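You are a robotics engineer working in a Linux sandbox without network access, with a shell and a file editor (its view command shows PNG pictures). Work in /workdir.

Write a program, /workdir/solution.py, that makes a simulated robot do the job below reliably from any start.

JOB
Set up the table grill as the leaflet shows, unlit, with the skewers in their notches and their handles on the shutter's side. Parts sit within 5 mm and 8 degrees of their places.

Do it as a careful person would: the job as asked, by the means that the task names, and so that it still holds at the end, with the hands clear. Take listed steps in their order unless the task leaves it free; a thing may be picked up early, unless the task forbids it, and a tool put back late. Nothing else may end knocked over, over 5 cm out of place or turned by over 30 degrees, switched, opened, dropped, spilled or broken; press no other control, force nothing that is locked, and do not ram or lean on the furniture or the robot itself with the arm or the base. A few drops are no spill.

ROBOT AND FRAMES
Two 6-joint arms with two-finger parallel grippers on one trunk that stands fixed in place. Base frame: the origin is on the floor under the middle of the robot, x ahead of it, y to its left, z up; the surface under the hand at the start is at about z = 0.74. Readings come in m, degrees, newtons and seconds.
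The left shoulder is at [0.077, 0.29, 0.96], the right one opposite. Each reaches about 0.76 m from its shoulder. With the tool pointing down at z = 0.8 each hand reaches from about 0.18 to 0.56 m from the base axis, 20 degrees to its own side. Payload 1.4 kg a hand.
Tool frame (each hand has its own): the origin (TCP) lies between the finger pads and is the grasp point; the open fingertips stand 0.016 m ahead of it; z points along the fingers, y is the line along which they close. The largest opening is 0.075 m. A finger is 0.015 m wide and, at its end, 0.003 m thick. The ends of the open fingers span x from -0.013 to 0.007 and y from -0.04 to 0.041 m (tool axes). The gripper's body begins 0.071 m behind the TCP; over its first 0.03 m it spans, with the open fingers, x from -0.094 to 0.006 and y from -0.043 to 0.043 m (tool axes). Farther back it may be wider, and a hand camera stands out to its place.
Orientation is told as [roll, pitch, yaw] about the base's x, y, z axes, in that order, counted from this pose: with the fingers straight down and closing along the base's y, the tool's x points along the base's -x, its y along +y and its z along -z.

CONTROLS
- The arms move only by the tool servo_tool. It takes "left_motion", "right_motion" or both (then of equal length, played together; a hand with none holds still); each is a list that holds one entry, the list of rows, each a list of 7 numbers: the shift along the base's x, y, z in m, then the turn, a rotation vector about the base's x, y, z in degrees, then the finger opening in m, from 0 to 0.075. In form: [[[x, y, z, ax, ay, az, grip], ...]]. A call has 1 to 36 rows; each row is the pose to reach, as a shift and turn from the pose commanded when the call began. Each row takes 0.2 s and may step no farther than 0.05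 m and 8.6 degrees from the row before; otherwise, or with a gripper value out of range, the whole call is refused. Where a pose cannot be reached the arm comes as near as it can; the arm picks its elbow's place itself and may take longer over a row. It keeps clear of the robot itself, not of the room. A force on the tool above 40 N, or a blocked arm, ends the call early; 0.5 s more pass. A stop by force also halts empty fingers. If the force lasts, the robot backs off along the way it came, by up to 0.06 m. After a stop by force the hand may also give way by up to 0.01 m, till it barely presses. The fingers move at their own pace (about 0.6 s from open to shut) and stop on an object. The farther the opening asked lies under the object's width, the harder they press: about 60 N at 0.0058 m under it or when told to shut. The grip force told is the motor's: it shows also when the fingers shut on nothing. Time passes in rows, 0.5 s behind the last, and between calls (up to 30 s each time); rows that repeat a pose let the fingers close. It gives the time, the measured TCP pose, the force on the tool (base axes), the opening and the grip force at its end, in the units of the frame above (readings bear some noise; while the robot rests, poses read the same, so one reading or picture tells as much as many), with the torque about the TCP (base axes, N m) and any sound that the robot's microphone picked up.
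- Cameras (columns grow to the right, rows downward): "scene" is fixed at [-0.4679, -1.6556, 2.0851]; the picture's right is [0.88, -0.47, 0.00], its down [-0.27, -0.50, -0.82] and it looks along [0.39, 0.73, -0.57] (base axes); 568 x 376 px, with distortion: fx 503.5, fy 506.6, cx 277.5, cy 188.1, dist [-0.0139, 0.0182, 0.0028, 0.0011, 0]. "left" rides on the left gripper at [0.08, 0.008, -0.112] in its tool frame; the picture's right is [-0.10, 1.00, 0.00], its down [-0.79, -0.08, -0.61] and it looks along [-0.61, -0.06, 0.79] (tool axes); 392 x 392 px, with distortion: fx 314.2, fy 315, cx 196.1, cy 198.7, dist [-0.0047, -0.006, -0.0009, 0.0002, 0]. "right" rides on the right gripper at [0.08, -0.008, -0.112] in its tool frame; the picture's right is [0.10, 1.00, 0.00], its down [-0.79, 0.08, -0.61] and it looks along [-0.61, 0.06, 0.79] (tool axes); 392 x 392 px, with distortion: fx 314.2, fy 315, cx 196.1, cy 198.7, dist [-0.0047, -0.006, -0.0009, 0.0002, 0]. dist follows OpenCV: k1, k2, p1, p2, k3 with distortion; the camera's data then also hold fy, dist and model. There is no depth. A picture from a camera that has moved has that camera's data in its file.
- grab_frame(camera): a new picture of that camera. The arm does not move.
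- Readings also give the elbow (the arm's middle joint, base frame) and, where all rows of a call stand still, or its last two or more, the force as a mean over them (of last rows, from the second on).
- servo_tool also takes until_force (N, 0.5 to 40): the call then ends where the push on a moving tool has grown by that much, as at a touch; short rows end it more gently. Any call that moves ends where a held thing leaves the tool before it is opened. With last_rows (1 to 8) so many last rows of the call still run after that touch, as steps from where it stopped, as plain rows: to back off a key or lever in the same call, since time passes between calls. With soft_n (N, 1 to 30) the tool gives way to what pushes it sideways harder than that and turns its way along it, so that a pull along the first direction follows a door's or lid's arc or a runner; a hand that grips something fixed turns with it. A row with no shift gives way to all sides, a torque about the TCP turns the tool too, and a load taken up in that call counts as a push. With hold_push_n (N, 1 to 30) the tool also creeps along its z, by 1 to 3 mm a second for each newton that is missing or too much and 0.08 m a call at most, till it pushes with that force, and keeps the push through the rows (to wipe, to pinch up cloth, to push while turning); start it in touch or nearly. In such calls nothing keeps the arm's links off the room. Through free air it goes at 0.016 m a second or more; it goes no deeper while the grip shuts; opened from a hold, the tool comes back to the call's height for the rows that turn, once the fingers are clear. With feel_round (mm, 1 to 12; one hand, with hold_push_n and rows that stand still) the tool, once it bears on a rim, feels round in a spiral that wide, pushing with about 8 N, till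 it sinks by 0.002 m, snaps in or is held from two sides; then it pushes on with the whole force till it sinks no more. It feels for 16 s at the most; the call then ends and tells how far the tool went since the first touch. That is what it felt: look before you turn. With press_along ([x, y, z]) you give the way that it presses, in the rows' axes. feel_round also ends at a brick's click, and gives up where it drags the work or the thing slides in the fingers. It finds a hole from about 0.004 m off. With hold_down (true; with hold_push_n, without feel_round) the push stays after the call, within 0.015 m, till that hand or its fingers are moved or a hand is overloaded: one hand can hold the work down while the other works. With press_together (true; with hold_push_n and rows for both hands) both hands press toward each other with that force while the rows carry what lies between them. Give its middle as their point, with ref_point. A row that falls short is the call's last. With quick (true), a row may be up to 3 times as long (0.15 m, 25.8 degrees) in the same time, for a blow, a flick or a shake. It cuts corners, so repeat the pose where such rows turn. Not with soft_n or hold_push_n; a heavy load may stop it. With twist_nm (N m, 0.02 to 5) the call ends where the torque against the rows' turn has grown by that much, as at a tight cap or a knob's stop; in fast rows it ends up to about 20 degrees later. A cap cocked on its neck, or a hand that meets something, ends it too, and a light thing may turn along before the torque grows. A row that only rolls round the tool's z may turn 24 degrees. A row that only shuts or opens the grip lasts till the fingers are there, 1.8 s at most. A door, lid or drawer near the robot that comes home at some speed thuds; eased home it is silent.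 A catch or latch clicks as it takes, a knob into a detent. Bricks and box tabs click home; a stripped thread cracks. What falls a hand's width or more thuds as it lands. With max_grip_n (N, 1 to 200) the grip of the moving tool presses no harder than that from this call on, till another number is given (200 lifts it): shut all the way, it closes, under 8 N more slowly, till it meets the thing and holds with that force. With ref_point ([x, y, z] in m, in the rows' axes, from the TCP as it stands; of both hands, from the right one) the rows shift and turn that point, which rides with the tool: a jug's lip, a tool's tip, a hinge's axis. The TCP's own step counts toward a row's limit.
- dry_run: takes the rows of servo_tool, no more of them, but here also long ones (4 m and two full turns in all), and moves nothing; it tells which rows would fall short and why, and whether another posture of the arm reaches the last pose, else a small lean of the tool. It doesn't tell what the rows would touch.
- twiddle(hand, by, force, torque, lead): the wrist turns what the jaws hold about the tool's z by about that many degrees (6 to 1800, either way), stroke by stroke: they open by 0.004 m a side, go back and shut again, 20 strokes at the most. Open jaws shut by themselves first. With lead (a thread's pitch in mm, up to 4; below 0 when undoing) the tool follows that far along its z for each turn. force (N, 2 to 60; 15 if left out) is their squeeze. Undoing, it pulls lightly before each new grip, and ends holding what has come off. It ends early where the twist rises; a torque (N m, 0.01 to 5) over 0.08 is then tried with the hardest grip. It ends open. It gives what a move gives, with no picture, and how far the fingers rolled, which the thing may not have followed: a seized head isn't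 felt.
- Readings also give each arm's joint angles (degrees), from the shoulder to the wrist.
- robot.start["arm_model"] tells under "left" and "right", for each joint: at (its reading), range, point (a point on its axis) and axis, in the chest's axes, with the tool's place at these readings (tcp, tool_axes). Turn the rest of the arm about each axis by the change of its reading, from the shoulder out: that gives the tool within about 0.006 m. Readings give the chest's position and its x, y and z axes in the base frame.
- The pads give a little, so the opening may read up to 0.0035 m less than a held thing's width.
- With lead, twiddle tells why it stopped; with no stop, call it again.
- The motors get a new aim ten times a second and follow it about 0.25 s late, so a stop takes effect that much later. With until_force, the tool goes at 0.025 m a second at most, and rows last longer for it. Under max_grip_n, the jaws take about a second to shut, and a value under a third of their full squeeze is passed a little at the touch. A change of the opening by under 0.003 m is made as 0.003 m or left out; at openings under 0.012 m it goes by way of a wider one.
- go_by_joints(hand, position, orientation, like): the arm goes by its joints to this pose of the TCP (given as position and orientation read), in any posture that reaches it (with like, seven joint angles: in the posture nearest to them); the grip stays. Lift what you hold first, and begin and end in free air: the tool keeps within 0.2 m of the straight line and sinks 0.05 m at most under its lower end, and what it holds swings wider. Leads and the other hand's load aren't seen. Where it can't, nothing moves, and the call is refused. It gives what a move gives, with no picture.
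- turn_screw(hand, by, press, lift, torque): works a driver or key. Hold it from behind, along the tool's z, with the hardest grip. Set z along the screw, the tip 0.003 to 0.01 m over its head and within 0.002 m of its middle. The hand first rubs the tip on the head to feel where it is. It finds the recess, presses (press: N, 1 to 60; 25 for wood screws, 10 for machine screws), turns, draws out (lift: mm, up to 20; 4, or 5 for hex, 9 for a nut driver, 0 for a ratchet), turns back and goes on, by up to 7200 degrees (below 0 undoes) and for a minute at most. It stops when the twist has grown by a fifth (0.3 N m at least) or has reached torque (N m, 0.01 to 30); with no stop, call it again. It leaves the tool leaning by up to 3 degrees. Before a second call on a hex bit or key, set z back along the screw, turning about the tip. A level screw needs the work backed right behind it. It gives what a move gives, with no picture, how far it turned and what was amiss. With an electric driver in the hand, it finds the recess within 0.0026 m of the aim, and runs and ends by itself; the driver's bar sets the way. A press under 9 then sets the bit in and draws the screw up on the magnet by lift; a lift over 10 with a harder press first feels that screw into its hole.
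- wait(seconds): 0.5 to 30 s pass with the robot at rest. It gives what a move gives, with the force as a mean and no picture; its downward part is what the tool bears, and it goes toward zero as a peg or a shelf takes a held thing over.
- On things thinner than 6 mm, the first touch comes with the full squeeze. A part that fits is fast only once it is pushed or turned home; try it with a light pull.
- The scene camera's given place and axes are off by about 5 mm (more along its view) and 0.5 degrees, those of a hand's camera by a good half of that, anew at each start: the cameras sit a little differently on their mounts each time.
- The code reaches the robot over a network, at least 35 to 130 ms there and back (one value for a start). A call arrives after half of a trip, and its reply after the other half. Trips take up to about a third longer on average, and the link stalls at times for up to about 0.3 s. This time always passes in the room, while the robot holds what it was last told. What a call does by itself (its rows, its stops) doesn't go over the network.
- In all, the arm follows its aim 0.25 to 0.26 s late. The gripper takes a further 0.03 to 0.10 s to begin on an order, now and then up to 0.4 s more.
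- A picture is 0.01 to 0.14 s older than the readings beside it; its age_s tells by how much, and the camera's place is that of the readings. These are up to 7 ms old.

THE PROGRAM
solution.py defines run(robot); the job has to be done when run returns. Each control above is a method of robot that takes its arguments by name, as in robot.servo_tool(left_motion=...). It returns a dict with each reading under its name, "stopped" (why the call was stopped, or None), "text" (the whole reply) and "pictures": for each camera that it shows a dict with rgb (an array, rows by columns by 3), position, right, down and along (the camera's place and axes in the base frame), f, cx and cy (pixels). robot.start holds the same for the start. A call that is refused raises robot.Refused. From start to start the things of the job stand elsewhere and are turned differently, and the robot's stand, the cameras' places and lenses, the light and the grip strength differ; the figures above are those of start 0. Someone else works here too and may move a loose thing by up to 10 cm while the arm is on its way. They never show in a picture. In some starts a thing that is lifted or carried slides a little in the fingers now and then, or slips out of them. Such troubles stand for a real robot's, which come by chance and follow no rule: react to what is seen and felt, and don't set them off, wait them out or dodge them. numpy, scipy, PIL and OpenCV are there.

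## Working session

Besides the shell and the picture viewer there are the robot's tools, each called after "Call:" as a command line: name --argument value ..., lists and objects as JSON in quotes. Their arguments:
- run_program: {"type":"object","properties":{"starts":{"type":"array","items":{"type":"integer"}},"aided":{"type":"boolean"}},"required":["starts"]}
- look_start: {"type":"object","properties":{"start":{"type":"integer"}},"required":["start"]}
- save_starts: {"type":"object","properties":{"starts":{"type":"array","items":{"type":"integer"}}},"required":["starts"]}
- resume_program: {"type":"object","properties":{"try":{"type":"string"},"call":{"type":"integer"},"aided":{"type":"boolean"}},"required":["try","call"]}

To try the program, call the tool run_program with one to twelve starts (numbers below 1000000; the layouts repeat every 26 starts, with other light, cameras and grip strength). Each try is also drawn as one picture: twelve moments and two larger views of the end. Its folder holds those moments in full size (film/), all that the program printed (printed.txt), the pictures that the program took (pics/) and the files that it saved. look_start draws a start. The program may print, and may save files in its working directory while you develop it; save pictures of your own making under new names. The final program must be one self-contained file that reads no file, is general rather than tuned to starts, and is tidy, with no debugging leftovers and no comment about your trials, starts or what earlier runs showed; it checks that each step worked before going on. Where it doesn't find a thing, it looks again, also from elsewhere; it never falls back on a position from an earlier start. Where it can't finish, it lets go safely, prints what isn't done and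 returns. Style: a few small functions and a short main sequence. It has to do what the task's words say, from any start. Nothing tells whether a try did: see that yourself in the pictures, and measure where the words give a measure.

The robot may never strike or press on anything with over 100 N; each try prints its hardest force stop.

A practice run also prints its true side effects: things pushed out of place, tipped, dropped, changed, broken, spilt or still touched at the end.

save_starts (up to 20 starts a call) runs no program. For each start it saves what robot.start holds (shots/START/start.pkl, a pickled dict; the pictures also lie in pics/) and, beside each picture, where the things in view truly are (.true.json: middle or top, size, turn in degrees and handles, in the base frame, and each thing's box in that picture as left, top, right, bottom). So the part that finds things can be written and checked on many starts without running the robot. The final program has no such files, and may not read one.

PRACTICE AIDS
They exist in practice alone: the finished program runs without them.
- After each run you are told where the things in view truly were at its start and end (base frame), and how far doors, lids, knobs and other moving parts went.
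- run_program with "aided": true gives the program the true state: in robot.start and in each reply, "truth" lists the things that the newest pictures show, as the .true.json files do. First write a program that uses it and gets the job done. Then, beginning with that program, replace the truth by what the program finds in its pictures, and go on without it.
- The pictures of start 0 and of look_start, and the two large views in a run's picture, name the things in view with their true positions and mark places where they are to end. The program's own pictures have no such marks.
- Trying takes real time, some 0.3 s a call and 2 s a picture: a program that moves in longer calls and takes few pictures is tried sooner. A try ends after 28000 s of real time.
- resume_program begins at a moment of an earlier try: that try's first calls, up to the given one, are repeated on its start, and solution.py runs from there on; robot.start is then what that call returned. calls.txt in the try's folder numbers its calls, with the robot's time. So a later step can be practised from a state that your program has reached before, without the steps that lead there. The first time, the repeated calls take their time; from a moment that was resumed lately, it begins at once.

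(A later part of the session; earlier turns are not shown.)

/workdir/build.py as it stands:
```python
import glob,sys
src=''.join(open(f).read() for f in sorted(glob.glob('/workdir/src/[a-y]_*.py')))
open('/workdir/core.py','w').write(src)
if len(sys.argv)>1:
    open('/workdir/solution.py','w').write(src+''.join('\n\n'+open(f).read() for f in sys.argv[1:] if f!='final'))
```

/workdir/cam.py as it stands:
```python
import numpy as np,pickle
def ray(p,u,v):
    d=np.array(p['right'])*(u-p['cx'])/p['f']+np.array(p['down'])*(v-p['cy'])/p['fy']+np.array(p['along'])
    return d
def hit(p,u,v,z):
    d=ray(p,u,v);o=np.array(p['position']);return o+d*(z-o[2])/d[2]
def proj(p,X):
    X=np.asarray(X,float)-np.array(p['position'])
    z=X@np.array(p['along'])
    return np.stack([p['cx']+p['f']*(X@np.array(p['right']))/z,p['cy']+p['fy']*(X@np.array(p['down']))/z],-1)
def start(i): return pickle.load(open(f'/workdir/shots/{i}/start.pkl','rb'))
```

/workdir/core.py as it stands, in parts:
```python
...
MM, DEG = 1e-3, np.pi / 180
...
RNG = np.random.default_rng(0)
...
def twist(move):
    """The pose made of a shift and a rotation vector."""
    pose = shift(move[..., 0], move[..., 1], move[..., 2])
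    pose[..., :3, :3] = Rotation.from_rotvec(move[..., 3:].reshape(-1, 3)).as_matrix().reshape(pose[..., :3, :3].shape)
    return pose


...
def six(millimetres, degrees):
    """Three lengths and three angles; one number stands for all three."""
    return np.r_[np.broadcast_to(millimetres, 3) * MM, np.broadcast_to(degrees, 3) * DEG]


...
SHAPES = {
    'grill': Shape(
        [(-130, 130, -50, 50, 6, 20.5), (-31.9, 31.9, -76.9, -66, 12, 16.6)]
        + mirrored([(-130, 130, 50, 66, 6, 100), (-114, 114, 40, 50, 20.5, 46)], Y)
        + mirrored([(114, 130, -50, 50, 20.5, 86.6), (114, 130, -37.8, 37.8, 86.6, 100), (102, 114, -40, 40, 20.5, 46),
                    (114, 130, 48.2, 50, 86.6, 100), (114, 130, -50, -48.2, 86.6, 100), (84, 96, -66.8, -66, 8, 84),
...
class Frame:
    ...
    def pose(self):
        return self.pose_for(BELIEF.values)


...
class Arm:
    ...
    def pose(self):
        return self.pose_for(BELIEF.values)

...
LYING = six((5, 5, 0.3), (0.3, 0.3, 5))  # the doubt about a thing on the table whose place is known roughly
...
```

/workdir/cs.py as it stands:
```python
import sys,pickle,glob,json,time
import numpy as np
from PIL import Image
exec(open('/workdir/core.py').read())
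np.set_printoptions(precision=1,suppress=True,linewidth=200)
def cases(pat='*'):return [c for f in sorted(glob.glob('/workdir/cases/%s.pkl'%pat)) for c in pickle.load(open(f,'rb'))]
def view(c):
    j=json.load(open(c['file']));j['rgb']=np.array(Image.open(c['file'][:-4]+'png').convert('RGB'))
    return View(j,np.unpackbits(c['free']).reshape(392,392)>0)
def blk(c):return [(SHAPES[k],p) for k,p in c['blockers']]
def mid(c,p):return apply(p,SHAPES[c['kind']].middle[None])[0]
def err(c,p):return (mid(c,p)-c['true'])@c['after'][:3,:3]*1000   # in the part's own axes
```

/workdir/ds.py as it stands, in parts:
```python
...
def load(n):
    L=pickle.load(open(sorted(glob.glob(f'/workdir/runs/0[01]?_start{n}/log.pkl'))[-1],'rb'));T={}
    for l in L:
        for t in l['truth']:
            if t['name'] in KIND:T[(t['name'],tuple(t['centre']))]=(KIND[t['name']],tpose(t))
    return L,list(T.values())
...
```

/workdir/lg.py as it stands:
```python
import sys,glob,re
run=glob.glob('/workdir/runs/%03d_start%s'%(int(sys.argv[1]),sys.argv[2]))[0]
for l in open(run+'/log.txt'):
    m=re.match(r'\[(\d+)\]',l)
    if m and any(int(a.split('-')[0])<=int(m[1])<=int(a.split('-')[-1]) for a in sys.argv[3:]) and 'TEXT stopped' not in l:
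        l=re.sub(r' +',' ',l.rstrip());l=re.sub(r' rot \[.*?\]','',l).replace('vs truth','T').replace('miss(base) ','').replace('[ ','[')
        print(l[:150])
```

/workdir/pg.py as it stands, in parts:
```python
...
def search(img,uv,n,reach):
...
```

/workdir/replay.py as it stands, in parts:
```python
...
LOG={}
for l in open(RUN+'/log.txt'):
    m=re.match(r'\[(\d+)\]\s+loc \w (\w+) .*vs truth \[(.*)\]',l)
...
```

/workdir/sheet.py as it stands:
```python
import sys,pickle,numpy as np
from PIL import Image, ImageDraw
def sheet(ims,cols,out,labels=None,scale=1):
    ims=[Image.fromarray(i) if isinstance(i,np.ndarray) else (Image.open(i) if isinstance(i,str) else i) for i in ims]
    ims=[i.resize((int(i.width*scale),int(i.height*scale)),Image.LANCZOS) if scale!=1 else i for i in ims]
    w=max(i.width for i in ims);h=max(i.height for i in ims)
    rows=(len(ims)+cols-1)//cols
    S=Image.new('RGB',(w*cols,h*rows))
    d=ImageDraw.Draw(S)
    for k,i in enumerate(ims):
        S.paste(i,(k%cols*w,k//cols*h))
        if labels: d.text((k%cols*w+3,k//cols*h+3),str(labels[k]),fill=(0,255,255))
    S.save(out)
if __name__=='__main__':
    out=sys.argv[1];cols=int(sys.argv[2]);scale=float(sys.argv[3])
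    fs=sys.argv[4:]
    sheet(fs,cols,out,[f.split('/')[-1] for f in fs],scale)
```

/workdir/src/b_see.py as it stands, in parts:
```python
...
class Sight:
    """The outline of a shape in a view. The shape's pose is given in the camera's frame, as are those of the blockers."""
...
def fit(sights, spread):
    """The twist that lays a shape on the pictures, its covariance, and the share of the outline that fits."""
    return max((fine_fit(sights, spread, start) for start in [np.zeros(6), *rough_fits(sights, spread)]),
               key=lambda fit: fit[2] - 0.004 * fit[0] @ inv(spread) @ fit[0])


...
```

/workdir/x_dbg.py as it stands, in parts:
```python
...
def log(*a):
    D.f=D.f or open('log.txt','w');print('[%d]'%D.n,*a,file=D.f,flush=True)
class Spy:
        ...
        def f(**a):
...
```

View /workdir/start0/pics/000_scene.png

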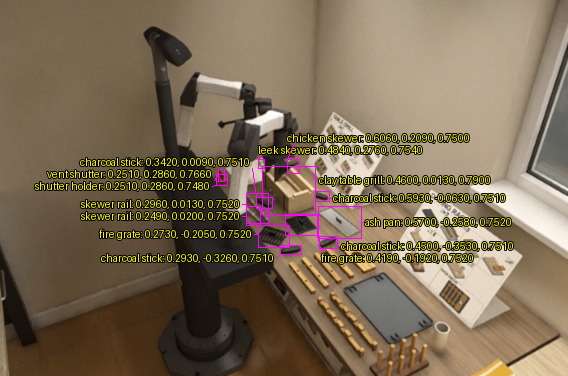

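```bash
cd /workdir; ls runs/016_start2 runs/016_start2/film; python lg.py 16 2 20-75 | head -90
```

```text
runs/016_start2:
calls.txt
ck
film
film.png
log.txt
ov
pics
printed.txt
rec.pkl
solution.py

runs/016_start2/film:
00_0s.png
01_28s.png
02_73s.png
03_100s.png
04_131s.png
05_190s.png
06_239s.png
07_338s.png
08_420s.png
09_519s.png
10_722s.png
11_771s.png
[20] go l [-21.8 47. 55. 57.4 -0.5 70.7] miss [-0.2 -0.4 0.2 -0.2 -0.7 0.2] 0.1s
[21] loc l grill 0.82*/0.82 281 moved (0.5 -0.5 -0.4|-0.1 -0.1 -0.1) T [-3.8 2.5 0. ]
[22] go l [-36.9 39. 74.3 76.8 23.6 52. ] miss [-0.1 0.3 0.2 -0.4 -0.1 -0.4] 0.1s
[23] loc l grill 0.86 156 moved (0.5 -2.9 -1.2|-0.5 -0.2 0.1) T [-3.8 3.8 0. ]
[25] go r [28.4 39.8 69.5 58.7 -21.7 73.9] miss [0.2 -0.3 0.8 -1.1 0.2 -0.1] 0.1s
[26] loc r grill 0.93*/0.93 797 moved (-3.6 3.1 3.9|0.0 1.8 0.3) T [-3.6 1.7 0. ]
[27] go r [25.7 15.1 78.7 80.3 1.7 105. ] miss [0.1 -0.4 0.6 -0.5 -0.7 -0.2] 0.1s
[28] loc r grill 0.91 208 moved (3.9 0.7 -1.7|0.1 -0.3 0.0) T [-2.7 2.8 0. ]
[29] go r [5.8 23.2 80.6 61.8 -4.5 107.2] miss [0. -0.3 0.2 0.3 0.5 0.3] 0.1s
[31] go r [9.9 -14.1 128.6 71.3 6.5 -13.4] miss [0.4 1.2 -0.7 -0.4 -0.1 1. ] 0.1s
[32] things Counter({'charcoal': 4, 'chicken': 3, 'grate': 2, 'rail': 2, 'leek': 2, 'leaflet': 1, 'platter': 1, 'pan': 1, 'holder': 1, 'shutter': 1}) 
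[32] CHECKPOINT 15 cpu 14 wall 66
[32] cheapest 1.6 1.5s
[32] cheapest 1.6 0.0s
[33] grip 22.0 -> 21.8
[35] go l [18.1 -2.2 136.8 45.2 1.5 -57.2] miss [-0.1 -0.1 -0.3 0.7 -0.3 0. ] 0.2s
[36] loc l shutter 0.75*/0.80 154 moved (1.6 -3.6 0.6|-0.3 -0.1 -0.5) T [-3.2 3.9 0.7]
[37] move [-0.2 1.1 -0.8] F [2.2 0. 0.6]
[38] loc l shutter 0.90*/0.90 152 moved (-0.6 -0.2 -0.8|-0.1 0.2 -0.0) T [-3.3 3.6 0.6]
[39] move [-0.4 -0.4 -0.1] F [-1. 0.3 1.3]
[40] move [0.3 0.1 0.8] F [-0.4 0. 1.2]
[41] grip 0.0 -> 5.4
[42] move [1. -0.4 -1.2] F [1.1 -0.1 -3.4]
[42] cheapest 2.0 0.0s
[43] go l [-46.6 25.9 87.7 53.9 -11.2 42.5] miss [0.4 -0.2 -0.2 0.3 1. -0. ] 0.8s
[44] loc l shutter 0.97*/1.00/1.00 90 moved (1.1 -0.1 -0.4|-0.4 -0.5 0.2) T [0.8 -1.6 -0.8]
[44] loc l grill 0.94*/0.94 513 moved (-0.6 1.4 0.2|0.2 0.2 -0.0) T [-3.6 3. 0. ]
[44] cheapest 2.0 0.0s
[44] release (-0.0 1.8 20.6|15.0 -0.0 0.0) opening 11
[44] entry (array([-1, 1]), 1)
[45] go l [-43.6 18. 102. 42.6 -2.8 47.9] miss [-0.3 0.6 -0.5 0.7 -0.8 -0.1] 0.1s
[46] move [0.4 0.4 0.4] F [-0.2 -0.1 1. ]
[47] loc l shutter 0.74*/0.74/0.74 90 moved (0.1 0.1 -0.4|0.1 0.1 -0.2) T [2.1 -2.7 -1.8]
[47] loc l grill 0.92*/0.92 403 moved (-0.1 0.8 -0.9|-0.1 0.1 0.0) T [-3.3 2.9 -0. ]
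[48] move [-0.8 0.3 0. ] F [-1. -0.2 0.9]
[49] move [-0.7 0.8 -1.1] F [-2.9 1.9 -0.9]
[50] move [-0.9 -3.3 1.2] F [-2. 1.7 -0.5]
[50] inside [4.5 -1.2 1.1] top 1.7
[51] move [-0.7 -1.9 0.5] F [-2.9 3.4 -1.8]
[52] loc l shutter 0.84*/0.81/0.79 78 moved (0.0 -0.0 -0.2|0.0 0.0 -0.2) T [1.3 -3.1 -0.7]
[52] loc l grill 0.90*/0.90 288 moved (1.4 0.1 0.5|0.0 -0.0 -0.1) T [-3.1 2. -0. ]
[52] bottom shutter [1.4 -1.1 -0.2] top 0.0
[53] grip 10.9 -> 11.2
[54] move [2.6 -3.7 -0.6] F [0.1 1. -2.3]
[55] grip 75.0 -> 74.5
[56] go l [-53.9 28.6 89.6 58.3 -18.1 58. ] miss [0. -0.3 0.4 -0.2 0.2 -0.4] 0.1s
[57] loc l grill 0.95*/0.95 419 moved (0.3 -0.2 -0.4|0.0 0.0 -0.1) T [-3.2 2.1 -0. ]
[57] loc l shutter 0.74/0.87*/0.86 113 moved (-2.9 -0.2 1.5|-0.6 -2.2 -0.6) T [0.2 4. 1.5]
[58] go l [-26.6 11.6 112.5 37.1 21. 37.5] miss [-0.2 0.4 -0.6 0.8 -0.8 0.3] 0.1s
[59] loc l grill 0.92*/0.92 575 moved (1.0 -0.4 0.3|0.0 -0.1 -0.1) T [-3.2 1.9 -0. ]
[59] loc l shutter 0.74/0.89*/0.94 91 moved (4.7 1.1 -2.9|0.7 -0.6 -1.6) T [1. -0.5 -1.2]
[59] PLACED shutter (2.1 1.3 -1.3|0.1 -2.8 -2.2) True
[59] CHECKPOINT 14 cpu 21 wall 126
[59] cheapest 0.9 0.4s
[59] cheapest 0.9 0.0s
[60] grip 52.0 -> 52.0
[62] go r [12.4 42.8 84.1 28.2 3.8 11.3] miss [-0.1 -0.7 0.5 0. -0.2 0.1] 0.1s
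[63] loc r pan 0.79*/0.82 576 moved (-17.2 13.9 -1.1|-0.8 -0.2 -0.4) T [-9.7 -12. -0.1]
[64] move [1.5 2.9 0.4] F [-4.9 -1.8 0.5]
[65] loc r pan 0.13/0.48* 461 moved (0.0 0.0 -0.0|-0.0 -0.0 0.0) T [-44.7 -56. -0.1]
[65] FAILED the pan is not where it was
[67] go l [0. -25. 95. 84. 0. 0.] miss [-0.2 -0.3 -0. -0.1 0.1 0. ] 0.2s
[68] grip 75.0 -> 74.5
[69] go r [0. -25. 95. 84. 0. 0.] miss [0.4 -0. 0.3 -0.2 0.6 0.4] 0.1s
[70] grip 75.0 -> 75.1
[71] go r [35.1 42.6 62.9 61.6 -11.3 71.8] miss [0.1 -0.6 0.3 0. 0.3 -0.3] 0.1s
[72] loc r grill 0.94*/0.94 754 moved (-0.6 0.3 -0.3|0.0 0.1 0.0) T [-6.4 -5.4 -0. ]
[73] go r [38.9 -12.1 106.1 79. 1.2 65.4] miss [0.1 0.3 -0.1 -0.2 -0.6 0.6] 0.1s
[74] loc r grill 0.89*/0.90 354 moved (-1.3 -2.0 -2.3|-0.2 -0.1 0.2) T [-6.6 -5.5 -0. ]
[75] go r [9.6 13.9 93.1 53.4 -19.2 79.4] miss [-0.3 -0.1 0.2 0.3 0.4 -0.9] 0.1s
```

```bash
cd /workdir; python build.py; cat > u2.py <<'E'
# picks: fits from perturbed starts; list outliers
from cs import *
from collections import defaultdict
R=defaultdict(list);t0=time.time();n=0
for c in cases()[int(sys.argv[1])::2]:
    if c['stage']!='take' or c['carrier']!='NoneType' or c['kind'] not in sys.argv[2].split(','):continue
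    v=view(c);S=SHAPES[c['kind']];out=[]
    for k in range(5):
        p=c['after']@twist(RNG.normal(size=6)*six((5,5,1),(.3,.3,4)));sp=c['spread']+np.diag(LYING**2)
        m,l,s=fit([Sight(v,S,p,blk(c))],sp);out.append((s,(mid(c,p@twist(m))-mid(c,c['after']))@c['after'][:3,:3]*1000,np.sqrt(np.diag(l))[:3]*1000,np.sqrt(np.diag(sp))[:3]*1000));n+=1
    best=max(out,key=lambda o:o[0])
    for s,e,l,sp in out:
        if norm((e-best[1])[:2])>2:print(c['start'],c['n'],c['kind'],'best %.2f'%best[0],best[1],'| this %.2f'%s,e,'sd',l,'prior',sp)
E
export OMP_NUM_THREADS=1; python u2.py 0 shutter,pan,charcoal,chicken > /tmp/a0 & python u2.py 1 shutter,pan,charcoal,chicken > /tmp/a1; wait; cat /tmp/a0 /tmp/a1 | sort -k3,3 -k1,1n -k2,2n | sed 's/  */ /g' | head -70
```

```text
4 172 charcoal best 1.00 [ 0.7 -0.1 -0.7] | this 0.98 [-2.1 0.2 1.2] sd [0.8 0.2 1. ] prior [8.2 7.8 1.1]
4 172 charcoal best 1.00 [ 0.7 -0.1 -0.7] | this 0.99 [-1.6 0.1 0.6] sd [0.8 0.2 1. ] prior [8.2 7.8 1.1]
4 174 charcoal best 1.00 [-0.5 0.3 0.8] | this 0.98 [ 2. 0.2 -1.6] sd [0.9 0.2 0.9] prior [5.2 5.1 0.9]
4 214 charcoal best 0.98 [0.8 0. 0. ] | this 0.96 [-2.3 0.1 1.7] sd [0.9 0.3 1. ] prior [8. 7.8 1.1]
4 214 charcoal best 0.98 [0.8 0. 0. ] | this 0.97 [-1.8 0. 0.5] sd [0.9 0.2 1. ] prior [8. 7.8 1.1]
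4 251 charcoal best 0.91 [ 2.9 -1.9 -0.2] | this 0.83 [13.7 -2.2 0.5] sd [0.7 0.3 1. ] prior [7.9 7.8 1. ]
4 251 charcoal best 0.91 [ 2.9 -1.9 -0.2] | this 0.90 [12.5 -2.4 1.9] sd [0.7 0.3 1. ] prior [7.9 7.8 1. ]
4 384 charcoal best 1.00 [-0.9 -0.3 -0.5] | this 0.95 [-4.3 -2.3 0.2] sd [1. 0.2 0.8] prior [5.2 5.1 0.9]
4 384 charcoal best 1.00 [-0.9 -0.3 -0.5] | this 0.98 [ 2.2 -0.2 1. ] sd [0.9 0.2 0.8] prior [5.2 5.1 0.9]
6 205 charcoal best 1.00 [ 1.1 0.2 -0.4] | this 0.97 [-1.1 0. 1.2] sd [1. 0.2 0.9] prior [5.2 5.1 0.9]
6 205 charcoal best 1.00 [ 1.1 0.2 -0.4] | this 0.97 [-1.2 -0. 1.4] sd [1. 0.3 0.9] prior [5.2 5.1 0.9]
6 205 charcoal best 1.00 [ 1.1 0.2 -0.4] | this 0.98 [-4.3 0.1 2. ] sd [1. 0.2 0.9] prior [5.2 5.1 0.9]
6 253 charcoal best 1.00 [-1. 0.1 0.7] | this 0.95 [ 2.6 -0.1 -1.7] sd [0.9 0.2 0.9] prior [5.2 5.1 1. ]
6 253 charcoal best 1.00 [-1. 0.1 0.7] | this 0.96 [ 1.9 -0. -1.1] sd [0.9 0.3 0.9] prior [5.2 5.1 1. ]
7 144 charcoal best 1.00 [ 2.3 -0.1 -0.9] | this 0.99 [ 0.3 0.2 -0.7] sd [0.9 0.3 0.9] prior [5.2 5.1 0.9]
7 168 charcoal best 0.96 [-3.2 -0.2 1.8] | this 0.94 [ 0.8 0.1 -0.3] sd [1.9 0.3 1. ] prior [5.3 5.1 1.1]
7 168 charcoal best 0.96 [-3.2 -0.2 1.8] | this 0.94 [ 1.6 0.2 -0.9] sd [1.9 0.5 1. ] prior [5.3 5.1 1.1]
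7 168 charcoal best 0.96 [-3.2 -0.2 1.8] | this 0.94 [ 1.7 0.1 -0.7] sd [1.9 0.4 1. ] prior [5.3 5.1 1.1]
7 168 charcoal best 0.96 [-3.2 -0.2 1.8] | this 0.94 [ 2.4 0.2 -1.2] sd [2. 0.3 1. ] prior [5.3 5.1 1.1]
7 259 charcoal best 0.95 [3.9 1.2 0.1] | this 0.83 [ 1.8 1. -0.6] sd [0.5 0.3 0.9] prior [5.2 5.1 0.9]
7 259 charcoal best 0.95 [3.9 1.2 0.1] | this 0.83 [-0. 0.2 -0.3] sd [0.6 0.3 0.9] prior [5.2 5.1 0.9]
7 259 charcoal best 0.95 [3.9 1.2 0.1] | this 0.84 [ 0.2 0.3 -0.2] sd [0.6 0.3 0.9] prior [5.2 5.1 0.9]
7 307 charcoal best 1.00 [ 1.1 -0.3 -0.5] | this 1.00 [-1.3 -0.1 1. ] sd [1.2 0.2 0.8] prior [5.2 5.1 0.9]
7 307 charcoal best 1.00 [ 1.1 -0.3 -0.5] | this 1.00 [-2.7 -0.1 2.2] sd [1.3 0.2 0.8] prior [5.2 5.1 0.9]
7 379 chicken best 0.86 [ 2.1 0.3 -0.8] | this 0.83 [-0. 0.7 -0.4] sd [0.6 0.1 0.8] prior [5.2 5.1 0.9]
7 379 chicken best 0.86 [ 2.1 0.3 -0.8] | this 0.85 [-0.4 0.3 1.3] sd [0.7 0.1 0.7] prior [5.2 5.1 0.9]
7 379 chicken best 0.86 [ 2.1 0.3 -0.8] | this 0.85 [-1.1 0.3 1.6] sd [0.6 0.1 0.7] prior [5.2 5.1 0.9]
7 423 chicken best 0.88 [-0.2 -0. 0.7] | this 0.88 [ 2. -0.5 -0.6] sd [0.6 0.2 0.8] prior [7.7 7.9 0.9]
7 479 chicken best 0.82 [-1.6 0.3 1.8] | this 0.81 [1.4 0.3 0.1] sd [0.8 0.1 0.7] prior [7.7 7.8 1. ]
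7 481 chicken best 0.87 [-2.3 -0.2 2.4] | this 0.82 [ 2.9 -0.2 -0.7] sd [1. 0.1 0.7] prior [5.2 5.1 0.8]
7 481 chicken best 0.87 [-2.3 -0.2 2.4] | this 0.85 [ 5.6 -0.2 -2.6] sd [1. 0.1 0.7] prior [5.2 5.1 0.8]
2 65 pan best 0.38 [-3.4 33.1 3.1] | this 0.09 [-4.1 -2.6 -1.1] sd [0.5 0.6 0.5] prior [5.2 5.2 0.9]
2 65 pan best 0.38 [-3.4 33.1 3.1] | this 0.15 [ 1.8 -1. -1.5] sd [0.5 0.4 0.4] prior [5.2 5.2 0.9]
2 65 pan best 0.38 [-3.4 33.1 3.1] | this 0.21 [ 9.1 24.1 1. ] sd [0.6 0.6 0.4] prior [5.2 5.2 0.9]
2 65 pan best 0.38 [-3.4 33.1 3.1] | this 0.24 [-7.4 22.4 1.5] sd [0.5 0.6 0.4] prior [5.2 5.2 0.9]
2 105 pan best 0.85 [-0.1 -2.9 -0.4] | this 0.79 [0.1 0.3 0.2] sd [0.2 0.2 0.2] prior [8.5 8.1 1.2]
2 105 pan best 0.85 [-0.1 -2.9 -0.4] | this 0.82 [0.3 0. 0.1] sd [0.2 0.2 0.2] prior [8.5 8.1 1.2]
2 105 pan best 0.85 [-0.1 -2.9 -0.4] | this 0.82 [0.3 0.2 0.2] sd [0.2 0.2 0.2] prior [8.5 8.1 1.2]
2 105 pan best 0.85 [-0.1 -2.9 -0.4] | this 0.84 [ 0.1 -0. 0. ] sd [0.2 0.2 0.1] prior [8.5 8.1 1.2]
3 67 pan best 0.91 [ 0.4 5.3 -0.6] | this 0.77 [-0.4 0.8 -0.1] sd [0.1 0.5 0.3] prior [9.2 8.6 1.3]
3 67 pan best 0.91 [ 0.4 5.3 -0.6] | this 0.77 [-0.5 0.8 -0.1] sd [0.2 0.5 0.3] prior [9.2 8.6 1.3]
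3 67 pan best 0.91 [ 0.4 5.3 -0.6] | this 0.82 [-0.6 1. 1.4] sd [0.2 0.5 0.3] prior [9.2 8.6 1.3]
3 67 pan best 0.91 [ 0.4 5.3 -0.6] | this 0.85 [ 0.6 3.1 -1.3] sd [0.2 0.5 0.3] prior [9.2 8.6 1.3]
4 62 pan best 0.88 [ 0.3 2.7 -0.1] | this 0.86 [-0. -0.1 0. ] sd [0.1 0.2 0.2] prior [8.7 8.8 1.7]
4 62 pan best 0.88 [ 0.3 2.7 -0.1] | this 0.86 [-0.1 0. -0.1] sd [0.1 0.2 0.2] prior [8.7 8.8 1.7]
4 62 pan best 0.88 [ 0.3 2.7 -0.1] | this 0.87 [ 0. -0.3 0.1] sd [0.1 0.2 0.2] prior [8.7 8.8 1.7]
4 62 pan best 0.88 [ 0.3 2.7 -0.1] | this 0.87 [-0. -0.2 0.1] sd [0.1 0.2 0.2] prior [8.7 8.8 1.7]
4 64 pan best 0.83 [ 0. -0.3 0.3] | this 0.80 [ 0.8 1.8 -1.3] sd [0.1 0.2 0.1] prior [5.1 5.1 0.7]
4 64 pan best 0.83 [ 0. -0.3 0.3] | this 0.82 [ 0.8 1.7 -1.2] sd [0.2 0.2 0.1] prior [5.1 5.1 0.7]
6 99 pan best 0.84 [-0.3 -2.6 -0.4] | this 0.81 [0.1 0.3 0.1] sd [0.1 0.2 0.2] prior [8.9 8.4 1.5]
6 99 pan best 0.84 [-0.3 -2.6 -0.4] | this 0.83 [-0.1 0.2 0.1] sd [0.1 0.2 0.2] prior [8.9 8.4 1.5]
6 99 pan best 0.84 [-0.3 -2.6 -0.4] | this 0.84 [ 0.1 -0.3 -0.3] sd [0.2 0.2 0.2] prior [8.9 8.4 1.5]
6 99 pan best 0.84 [-0.3 -2.6 -0.4] | this 0.84 [ 0.1 -0.6 -0.6] sd [0.1 0.2 0.2] prior [8.9 8.4 1.5]
7 63 pan best 0.78 [ 0.3 0.8 -0.4] | this 0.77 [ 1. 2.8 -0.3] sd [0.2 0.3 0.1] prior [9.5 9. 3.8]
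7 63 pan best 0.78 [ 0.3 0.8 -0.4] | this 0.78 [ 1.1 2.8 -0.3] sd [0.2 0.3 0.1] prior [9.5 9. 3.8]
0 38 shutter best 1.00 [ 1.6 0.3 -2.4] | this 0.99 [-0.4 0.2 0.6] sd [0.4 0.2 1. ] prior [8.6 9. 1.6]
0 38 shutter best 1.00 [ 1.6 0.3 -2.4] | this 0.99 [-0.4 0.3 0.7] sd [0.4 0.2 1. ] prior [8.6 9. 1.6]
6 38 shutter best 0.94 [ 6. -8. -1.4] | this 0.63 [ 2.5 -0.1 1. ] sd [0.8 0.2 1. ] prior [5.2 5.2 1.3]
6 74 shutter best 0.82 [-3.4 -1.2 -1.2] | this 0.70 [ 4. -8.2 -2.1] sd [0.7 0.3 1.2] prior [8.2 8.4 1.3]
6 74 shutter best 0.82 [-3.4 -1.2 -1.2] | this 0.70 [ 7.7 -1.1 1.1] sd [0.5 0.1 1.2] prior [8.2 8.4 1.3]
6 74 shutter best 0.82 [-3.4 -1.2 -1.2] | this 0.82 [ 3.2 -7.8 2.1] sd [0.7 0.3 1. ] prior [8.2 8.4 1.3]
6 76 shutter best 0.65 [-4.3 -0.9 0.9] | this 0.57 [ 7.2 -2.7 1.3] sd [0.5 0.1 1.2] prior [5.2 5.2 1.2]
6 76 shutter best 0.65 [-4.3 -0.9 0.9] | this 0.60 [-0.4 -2.2 0.6] sd [0.8 0.1 1. ] prior [5.2 5.2 1.2]
```

```bash
cd /workdir; grep -H -i -E "STOPPED|thud" runs/01[0-6]*/log.txt | grep -v "TEXT stopped" | sed 's/runs\///; s/\/log.txt//' | cut -c1-170 | head -40
```

```text
012_start2:[141] STOPPED stopped in row 4 (right hand): the held thing left the tool; the commanded pose is now the measured one
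012_start2:[141] TROUBLE in go : the right arm was stopped on its way: stopped in row 4 (right hand): the held thing left the tool; the commanded pose is now the measured
012_start2:[141] FAILED charcoal the right arm was stopped on its way: stopped in row 4 (right hand): the held thing left the tool; the commanded pose is now the measured
013_start0:[42] STOPPED stopped in row 2 (left hand): the arm was blocked (forearm on something outside); the commanded pose is now the measured one
013_start4:[87] STOPPED stopped in row 1 (left hand): the force on the tool passed its limit at 40 N (the readings are from after the stop); the commanded pose is now the
013_start4:[88] STOPPED stopped in row 3 (left hand): the force on the tool passed its limit at 40 N (the readings are from after the stop); the commanded pose is now the
013_start4:[89] STOPPED stopped in row 3 (left hand): the force on the tool passed its limit at 40 N (the readings are from after the stop); the commanded pose is now the
013_start4:[90] STOPPED stopped in row 2 (left hand): the force on the tool passed its limit at 40 N (the readings are from after the stop); the commanded pose is now the
013_start4:[94] STOPPED stopped in row 4 (left hand): the force on the tool passed its limit at 40 N (the readings are from after the stop); the commanded pose is now the
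013_start4:[96] STOPPED stopped in row 1 (left hand): the force on the tool passed its limit at 40 N (the readings are from after the stop); the commanded pose is now the
015_start2:[44] STOPPED stopped in row 4 (left hand): the force on the tool passed its limit at 50 N (the readings are from after the stop); the commanded pose is now the
015_start2:[44] TROUBLE in move : stopped in row 4 (left hand): the force on the tool passed its limit at 50 N (the readings are from after the stop); the commanded pose 
015_start2:[44] FAILED stopped in row 4 (left hand): the force on the tool passed its limit at 50 N (the readings are from after the stop); the commanded pose is now the 
015_start3:[51] STOPPED stopped in row 2 (left hand): the force on the tool passed its limit at 48 N (the readings are from after the stop); the commanded pose is now the
015_start3:[51] TROUBLE in move : stopped in row 2 (left hand): the force on the tool passed its limit at 48 N (the readings are from after the stop); the commanded pose 
015_start3:[51] FAILED stopped in row 2 (left hand): the force on the tool passed its limit at 48 N (the readings are from after the stop); the commanded pose is now the 
```

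```bash
cd /workdir; python lg.py 12 2 130-146; sed -n '136,146p' runs/012_start2/calls.txt; cat runs/012_start2/printed.txt | tail -20 | cut -c1-250; python - <<'E'
import pickle,numpy as np
np.set_printoptions(precision=3,suppress=True,linewidth=200)
try:
    r=pickle.load(open('/workdir/runs/012_start2/rec.pkl','rb'))
    for i,(a,b) in enumerate(r):
        if b['stopped']:
            for a,b in r[i-2:i+1]:
                k=[k for k in a if 'motion' in k][0];print(np.array(a[k][0])[:6,:3],b['right_position'],b['clock'],b['right_gripper_width'])
except Exception as e:print(e)
E
```

```text
[130] go r [3.6 23.2 114.8 33.6 -3.8 -17.5] miss [0.1 -0.8 1.1 -0.4 0.2 -0. ] 0.2s
[131] loc r charcoal 0.92 60 moved (4.7 0.3 1.7|-0.1 -0.2 3.2) T [16.2 17.6 0.3]
[132] move [1.1 0.7 1. ] F [-2. 0. 0.5]
[133] loc r charcoal 0.80 60 moved (-0.8 0.1 0.5|-0.0 -0.0 -0.1) T [16.1 17.6 0.3]
[134] move [1.6 0.9 1. ] F [0.4 0.4 1.1]
[135] move [-0.7 0.3 -1.6] F [1.6 -0.6 -2.6]
[136] move [1.1 0.4 0. ] F [-1.3 0.5 -0.2]
[137] move [0.2 0.1 -0.4] F [1. 0.1 0. ]
[138] grip 0.0 -> 23.5
[139] move [-0.9 0.3 -1.3] F [0.7 -0.1 -2.3]
[140] loc r charcoal 0.76 37 moved (-1.1 0.2 1.4|-0.3 -0.5 -0.3) T [15.5 16.8 1. ]
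[140] cheapest 0.3 0.1s
[141] STOPPED stopped in row 4 (right hand): the held thing left the tool; the commanded pose is now the measured one
[141] TROUBLE in go : the right arm was stopped on its way: stopped in row 4 (right hand): the held thing left the tool; the commanded pose is now the
[141] FAILED charcoal the right arm was stopped on its way: stopped in row 4 (right hand): the held thing left the tool; the commanded pose is now the
[143] go l [0. -25. 95. 84. 0. 0.] miss [0.5 -0.2 0.1 -0. 0.3 0.6] 0.2s
[144] go r [0. -25. 95. 84. 0. 0.] miss [0.2 -0.3 0.1 0. 0.3 0.1] 0.1s
136 187.6 s servo_tool
137 188.4 s servo_tool
138 189.9 s servo_tool
139 191.1 s servo_tool
140 191.1 s grab_frame
141 193.8 s servo_tool
142 196.5 s servo_tool
143 197.4 s servo_tool
144 198.3 s servo_tool
failed 2 grate the grate is not where it was
failed 3 grate the grate is not where it was
failed 5 charcoal the right arm was stopped on its way: stopped in row 4 (right hand): the held thing left the tool; the commanded pose is now the measured one
[Errno 2] No such file or directory: '/workdir/runs/012_start2/rec.pkl'
```

```bash
cd /workdir; ls runs/012_start2/film; python - <<'E'
import glob
from PIL import Image
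from sheet import sheet
fs=sorted(glob.glob('/workdir/runs/012_start2/film/*.png'))[-3:]
print(Image.open(fs[0]).size)
sheet([Image.open(f) for f in fs],3,'/workdir/view/a.png',[f[-11:] for f in fs])
E
```

```text
00_0s.png
01_15s.png
02_38s.png
03_51s.png
04_71s.png
05_86s.png
06_106s.png
07_124s.png
08_140s.png
09_157s.png
10_185s.png
11_198s.png
(640, 400)
```

View /workdir/view/a.png

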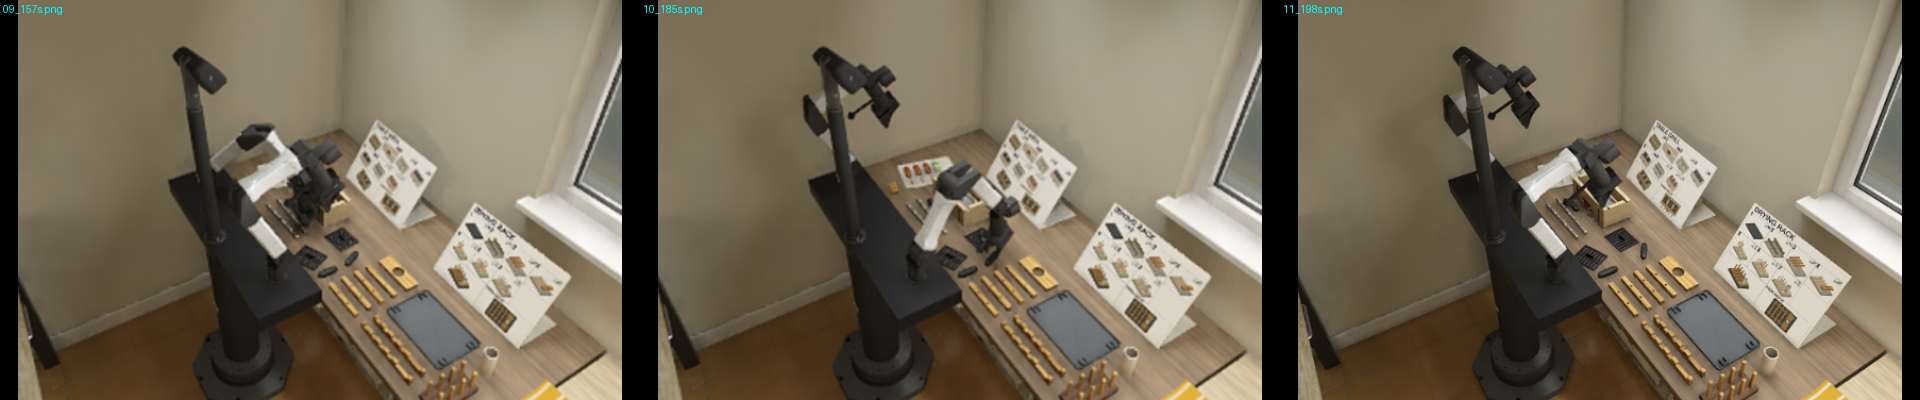

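```bash
cd /workdir; cat > u3.py <<'E'
# held parts: shares and errors of several leeways
from cs import *
from collections import defaultdict
def slide(pose,x,z,deg):
    return np.r_[abs(pose[:3,:3].T).round()@(x*MM,0,z*MM),abs(pose[Y,:3]).round()*deg*DEG]
R=defaultdict(list)
for c in cases()[int(sys.argv[1])::2]:
    if c['stage']!='look_with_load' or c['kind']=='grill' or 'true' not in c:continue
    v=view(c);S=SHAPES[c['kind']];s=[Sight(v,S,c['pose'],blk(c))]
    out=[fit(s,c['spread']+np.diag(l**2)) for l in (np.zeros(6),slide(c['base'],4,1,4),slide(c['base'],8,5,10))]
    E=[(mid(c,c['pose']@twist(o[0]))-c['true'])@c['tool'][:3,:3]*1000 for o in out]
    R[c['kind']].append([o[2] for o in out]+[norm(e) for e in E])
    if out[1][2]>out[0][2]+.07 or out[2][2]>out[0][2]+.1 or out[0][2]<.6 or norm(E[0])>5:
        print(c['start'],c['n'],c['kind'],len(s[0].points),*['%.2f %s %.0f|'%(o[2],e,norm(o[0][3:])/DEG) for o,e in zip(out,E)])
for k,r in R.items():print('#',k,len(r),np.mean(r,0).round(2).tolist())
E
export OMP_NUM_THREADS=1; python u3.py 0 > /tmp/a0 & python u3.py 1 > /tmp/a1; wait; cat /tmp/a0 /tmp/a1 | sort -k3,3 -k1,1n -k2,2n | sed 's/  */ /g' | head -80
```

```text
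# rail 16 [0.86, 0.87, 0.87, 2.34, 2.18, 2.15]
# grate 21 [0.87, 0.87, 0.87, 1.93, 1.91, 1.91]
# shutter 24 [0.87, 0.94, 0.95, 5.13, 4.71, 6.24]
# charcoal 27 [0.88, 0.9, 0.91, 4.35, 4.34, 4.56]
# charcoal 28 [0.96, 0.96, 0.96, 2.1, 2.55, 2.52]
# grate 6 [0.71, 0.71, 0.71, 2.06, 2.1, 2.12]
# leek 6 [0.84, 0.86, 0.91, 3.16, 3.21, 11.71]
# rail 6 [0.85, 0.86, 0.85, 1.93, 1.91, 1.89]
# shutter 6 [0.85, 0.88, 0.91, 1.68, 1.65, 4.94]
# pan 8 [0.59, 0.61, 0.64, 3.04, 3.04, 3.21]
# chicken 9 [0.86, 0.88, 0.89, 1.57, 2.04, 6.16]
# chicken 9 [0.86, 0.88, 0.9, 2.53, 2.79, 8.26]
# leek 9 [0.81, 0.84, 0.86, 2.37, 3.18, 7.38]
# pan 9 [0.52, 0.52, 0.53, 3.25, 3.51, 3.37]
4 390 charcoal 34 0.97 [ 29.6 -39.3 41.7] 3| 0.97 [ 28.2 -39.1 42.6] 2| 0.98 [ 27.9 -38.8 41.4] 4|
7 157 charcoal 13 0.92 [ 1.6 -0.9 -1.5] 0| 1.00 [ 1.7 -0.9 -1.7] 2| 1.00 [ 0.1 -0.9 -2.5] 4|
7 181 charcoal 8 0.00 [ 0.7 0.4 -0. ] 0| 0.00 [ 0.7 0.4 -0. ] 0| 0.00 [ 0.7 0.4 -0. ] 0|
7 244 charcoal 23 0.85 [-1.7 0.5 -2.8] 1| 0.92 [-0.4 0.5 -1.3] 4| 0.95 [0.1 0.7 2.5] 8|
7 248 charcoal 6 0.00 [-2. 0.6 -1.8] 0| 0.00 [-2. 0.6 -1.8] 0| 0.00 [-2. 0.6 -1.8] 0|
7 272 charcoal 40 0.82 [ 1. 1.1 -0.7] 1| 0.98 [ 3.3 0.8 -0.4] 1| 0.98 [-0.8 1. -0.3] 5|
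7 296 charcoal 38 0.93 [-2.5 4.3 1.1] 0| 1.00 [-1.8 4.3 1.2] 1| 1.00 [-0.9 4.3 -0. ] 1|
7 392 chicken 121 0.84 [0.4 1.1 0.4] 0| 0.91 [-1.7 1.1 -0.2] 4| 0.87 [ 4. 1.4 -7.5] 5|
7 133 grate 0 0.00 [-1.3 0.3 -0.2] 0| 0.00 [-1.3 0.3 -0.2] 0| 0.00 [-1.3 0.3 -0.2] 0|
2 406 leek 164 0.84 [-0.3 0.5 -5.2] 0| 0.93 [ 2.7 0.4 -6.4] 5| 0.97 [ 5.8 0.6 -13.2] 2|
2 449 leek 137 0.77 [ 1. 1.1 -2.4] 1| 0.79 [ 2.2 1.2 -4.6] 2| 0.88 [ 6.1 1.5 -11.8] 4|
7 415 leek 133 0.79 [ 2.4 1.3 -1.4] 0| 0.91 [ 4.2 1.4 -3.4] 0| 0.94 [ 7.9 1.7 -10.9] 3|
7 471 leek 145 0.76 [ 0.3 -0.5 -1. ] 0| 0.84 [-0.2 0.1 -1.4] 2| 0.84 [ 0.2 0.2 -2.4] 3|
2 121 pan 0 0.00 [-1.7 0. 1. ] 0| 0.00 [-1.7 0. 1. ] 0| 0.00 [-1.7 0. 1. ] 0|
3 78 pan 301 0.70 [-4. 0.5 4. ] 0| 0.69 [-3.8 0.5 3.7] 0| 0.76 [-3.7 0.6 0.8] 1|
3 83 pan 0 0.00 [-3.5 3.4 5.6] 0| 0.00 [-3.5 3.4 5.6] 0| 0.00 [-3.5 3.4 5.6] 0|
4 70 pan 370 0.47 [-0.7 0.7 0.5] 2| 0.51 [-2.1 0.7 1. ] 5| 0.51 [-2.1 0.7 1. ] 5|
4 73 pan 321 0.53 [ 1.5 1.1 -0.2] 2| 0.54 [ 4.4 1.1 -0.7] 4| 0.55 [ 6. 1.8 -2.1] 4|
4 80 pan 370 0.42 [-0.9 0.3 -4.8] 5| 0.58 [ 2.9 0.5 -2.6] 17| 0.76 [-2. -0.1 1.8] 21|
6 115 pan 0 0.00 [-2.5 0.4 1. ] 0| 0.00 [-2.5 0.4 1. ] 0| 0.00 [-2.5 0.4 1. ] 0|
7 79 pan 0 0.00 [-1.2 2.8 1.8] 0| 0.00 [-1.2 2.8 1.8] 0| 0.00 [-1.2 2.8 1.8] 0|
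2 321 rail 136 0.79 [-0.4 0.4 -2.3] 0| 0.88 [-0.1 0.4 -2.9] 1| 0.88 [-0.1 0.4 -3.1] 1|
2 353 rail 118 0.76 [3.1 0.3 1.4] 0| 0.83 [2.7 0.3 0. ] 2| 0.86 [ 2.7 0.3 -0.1] 2|
0 49 shutter 93 0.93 [-3.7 -1.2 14. ] 0| 0.97 [-3.5 -1.1 13.7] 0| 0.96 [-2.3 -0.9 10.4] 0|
0 54 shutter 61 0.93 [-4.8 -0.2 14.2] 0| 0.97 [-4.2 -0.2 13.5] 0| 0.97 [-3.1 -0.4 19.9] 7|
4 49 shutter 87 0.76 [-1. 1.7 1.3] 0| 0.87 [-1.6 1.7 1.2] 1| 0.88 [-2.4 1.6 3.3] 1|
6 82 shutter 87 0.89 [-1.1 1.3 -1.4] 1| 1.00 [-2.8 1.2 0.3] 1| 1.00 [-2.7 1.2 0.2] 1|
6 85 shutter 83 0.85 [-0. 1.7 0.3] 0| 0.95 [-0.8 1.6 0.9] 1| 0.99 [ 3.5 2.5 -10.7] 3|
7 54 shutter 59 0.77 [-1.4 0.6 0.7] 0| 0.84 [-0.8 0.6 0.4] 1| 1.00 [-5.5 0.8 -0.4] 6|
12 73 shutter 89 0.97 [-2.5 -0.3 5.6] 0| 0.97 [-2.4 -0.2 5.5] 0| 0.98 [-0.6 0. 0.6] 0|
12 78 shutter 61 0.91 [-2. -1.2 6.9] 0| 0.90 [-1.6 -1.3 6.9] 1| 0.91 [-2.5 -1.5 9.4] 1|
14 47 shutter 85 0.73 [-7.4 -0.4 -1.9] 1| 0.94 [-8.6 -0.5 -1.6] 12| 0.92 [-8.7 -0.6 -1.4] 12|
14 50 shutter 86 0.65 [-5. -0.3 0.8] 1| 0.86 [-1. -0.2 1.9] 1| 0.85 [ 2.3 -0.1 -1.7] 5|
14 55 shutter 67 0.75 [-5. 0.6 1.5] 0| 0.94 [-1.1 0.7 2.4] 2| 1.00 [-2.8 0.1 2.8] 2|
14 58 shutter 90 0.85 [-1.9 -0.5 3.4] 0| 0.97 [-1.3 -0.9 3.1] 3| 0.98 [-1. -0.9 2.5] 3|
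14 61 shutter 90 0.81 [-2.8 -0.4 3.5] 0| 0.89 [-1.6 -0.3 3.3] 4| 0.91 [-3.9 0. 4.4] 8|
14 66 shutter 64 0.87 [-2.9 0.6 6.6] 0| 1.00 [-2.9 0.6 6.2] 6| 1.00 [-3.2 0.5 6.4] 7|
14 69 shutter 91 0.88 [-2.4 -0.1 3.8] 0| 0.99 [-1.4 -0.1 4.6] 3| 1.00 [-6.9 -0.3 5.7] 16|
14 72 shutter 91 0.75 [-3.4 -0.4 4.8] 0| 0.90 [-2.5 -0.3 4.3] 4| 0.92 [-2.2 -0.3 3.8] 4|
14 77 shutter 64 0.86 [-2.3 0. 6.7] 0| 0.96 [-2.5 -0. 6.4] 7| 0.95 [-2.2 -0. 5.9] 6|
```

```bash
cd /workdir; python - <<'E'
import re,glob,numpy as np
from cam import start
for f in sorted(glob.glob('runs/01[56]_start*/log.txt')):
    rel=None
    for l in open(f):
        m=re.search(r'release \((.*?)\)',l)
        if m:rel=m[1]
        m=re.search(r'bottom \w+ \[(.*?)\]',l)
        if m:bot=m[1]
        m=re.search(r'loc \w (charcoal|chicken|leek).*truth \[(.*?)\]',l)
        if m:T=np.array(m[2].split(),float)
        m=re.search(r'PLACED (charcoal|chicken|leek) \((.*?)\|(.*?)\)',l)
        if m and '016' in f:
            b=np.array(m[2].split(),float)
            t=np.array([-T[1],T[0],T[2]]) if m[1]=='charcoal' else np.array([T[0],T[1],T[2]])
            print(f[9:16],m[1],'rel',rel,'bot',re.sub(' +',' ',bot),'bel',m[2],'|',m[3],'true',(b-t).round(1))
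E
```

```text
start2/ charcoal rel -0.0 0.8 4.0|0.0 -6.3 179.9 bot  0.5 -0.5 -0.8 bel -1.5 -0.1 -0.1 | -0.7 -1.4 -178.1 true [ 1.6 -1.5  0.2]
start2/ charcoal rel 0.0 1.6 4.0|0.0 -12.6 179.6 bot -0.3 0.1 0.6 bel -2.2 0.1 0.5 | -0.8 -2.0 178.1 true [-3.1  1.   0.2]
start2/ charcoal rel 0.0 -0.8 4.0|-0.0 6.3 179.9 bot -1.1 0.3 0.1 bel -1.9 0.6 -0.3 | 0.8 1.5 -177.8 true [-1.9  0.7  0.1]
start2/ charcoal rel 0.0 -0.0 1.0|0.0 0.0 180.0 bot -0.8 0.3 3.3 bel -0.4 0.5 0.3 | 0.8 0.7 179.4 true [-2.9  4.6  0.2]
start2/ chicken rel 0.0 -0.0 1.0|-0.0 -0.0 0.0 bot 0.1 1.5 1.6 bel -0.5 1.4 -0.1 | 1.9 -0.1 0.7 true [-0.5  0.4 -0.2]
start2/ leek rel -0.0 -0.0 1.0|0.0 0.0 -0.0 bot -0.4 0.4 1.1 bel -0.4 0.8 -0.0 | 2.5 -0.3 0.4 true [-0.5  0.5 -0. ]
start2/ chicken rel 0.0 0.0 1.0|0.0 0.0 -0.0 bot 0.9 0.3 3.  bel 0.5 -0.2 -0.2 | -0.2 -0.3 -0.3 true [ 0.8 -0.3  0. ]
start2/ leek rel -0.0 -0.0 1.0|-0.0 -0.0 -0.0 bot  0.4 -0.1 -0.5 bel 1.0 1.2 0.2 | 2.7 -0.6 0.0 true [2.2 0.3 0.1]
start2/ chicken rel 0.0 -1.5 1.1|-8.0 -0.0 -0.0 bot -0.3 0.1 0.2 bel 0.4 0.9 -0.1 | 4.4 0.3 -0.5 true [ 2.5  0.6 -0.1]
start4/ charcoal rel 0.0 0.8 1.0|0.0 -6.3 179.9 bot  0.4 -0.3 0.9 bel -0.2 -1.5 -0.2 | 0.6 -0.6 -179.6 true [0.1 2.7 0.1]
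start4/ charcoal rel -0.0 0.8 1.0|-0.0 -6.3 179.9 bot -1.4 -0.5 1.2 bel -1.3 -3.0 2.5 | -0.3 -9.3 -179.4 true [ 1.3 -3.1  0.3]
start4/ charcoal rel -0.0 0.0 1.0|-0.0 0.0 0.0 bot -0.8 0.3 1.  bel -1.6 1.6 -0.3 | 1.2 0.7 -0.8 true [0.1 2.6 0.2]
start6/ charcoal rel -0.0 0.8 4.0|4.0 0.0 0.0 bot  0.5 0.5 -0.4 bel 0.2 -0.4 1.6 | -0.4 -4.9 -1.1 true [0.7 0.9 0.2]
start6/ charcoal rel 0.0 1.6 4.0|0.0 -12.6 179.6 bot 0. 0.6 2.3 bel -0.1 0.0 0.4 | 0.7 3.3 179.7 true [-1.   0.8  0.2]
start6/ charcoal rel -0.0 -0.8 1.0|-0.0 6.3 179.9 bot -0.5 0.7 1.2 bel -1.3 1.3 0.2 | -0.3 -2.8 -179.4 true [0.8 0.5 0.2]
start6/ charcoal rel -0.0 0.0 1.0|-0.0 -0.0 180.0 bot  0.1 -0.6 1.1 bel -2.1 4.7 -4.4 | -7.7 16.0 -177.7 true [-3.8  5.2  0.5]
start7/ charcoal rel 0.0 0.0 4.0|0.0 0.0 -0.0 bot  0.1 -0.4 1.4 bel -0.3 -0.8 0.4 | -1.6 -0.5 -0.2 true [ 2.1 -0.6  0.1]
start7/ charcoal rel -0.0 0.8 8.0|0.0 -6.3 179.9 bot  0. -0.8 0.2 bel -2.3 -3.6 4.6 | -1.8 14.9 177.6 true [-1.3 -3.   0.4]
start7/ charcoal rel -0.0 0.8 4.0|0.0 -6.3 179.9 bot  0.5 1.4 -1.6 bel -0.3 1.0 0.4 | 0.3 3.2 178.0 true [-0.8  1.2  0.3]
start7/ charcoal rel 0.0 -1.6 4.0|-0.0 12.6 179.6 bot -0.1 0.5 1.  bel -1.2 -2.3 0.2 | -1.3 1.3 -177.7 true [-1.7 -1.2  0.1]
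start7/ charcoal rel 0.0 0.0 1.0|-0.0 -0.0 0.0 bot  0.5 -1.2 0.3 bel -2.0 -4.2 0.1 | -0.0 -0.0 -2.4 true [-0.7 -7.4 -0.5]
start7/ charcoal rel -0.0 -0.8 1.0|-4.0 0.0 0.0 bot -0.9 -0. 0.1 bel -2.1 1.2 0.1 | -0.1 -1.7 -3.5 true [-0.8  2.5  0.3]
start7/ chicken rel -0.0 0.0 1.0|-0.0 -0.0 -0.0 bot 2. 1.1 0.8 bel -0.2 -0.8 -0.5 | 4.9 0.0 0.3 true [ 1.1 -0.8 -0.3]
start7/ leek rel -0.0 -0.0 1.0|-0.0 -0.0 0.0 bot 1.7 0.3 0.8 bel 1.4 1.2 0.0 | 10.0 -0.1 0.7 true [2.4 0.2 0. ]
start7/ chicken rel 0.0 -0.7 1.0|-4.0 -0.0 -0.0 bot 1.1 0. 1.7 bel 0.2 -0.8 -0.2 | 4.0 0.4 1.2 true [-0.3 -1.7 -0.2]
start7/ leek rel -0.0 -0.7 1.0|-4.0 0.0 0.0 bot 2.1 1.2 2.4 bel 1.9 -1.0 0.0 | 5.5 -0.3 0.9 true [ 2.3 -1.7  0.1]
start7/ chicken rel -0.0 -1.5 1.1|-8.0 -0.0 0.0 bot -0.7 1.6 3.1 bel 0.6 -1.5 0.2 | 1.2 0.3 0.9 true [ 0.8 -3.5  0. ]
```

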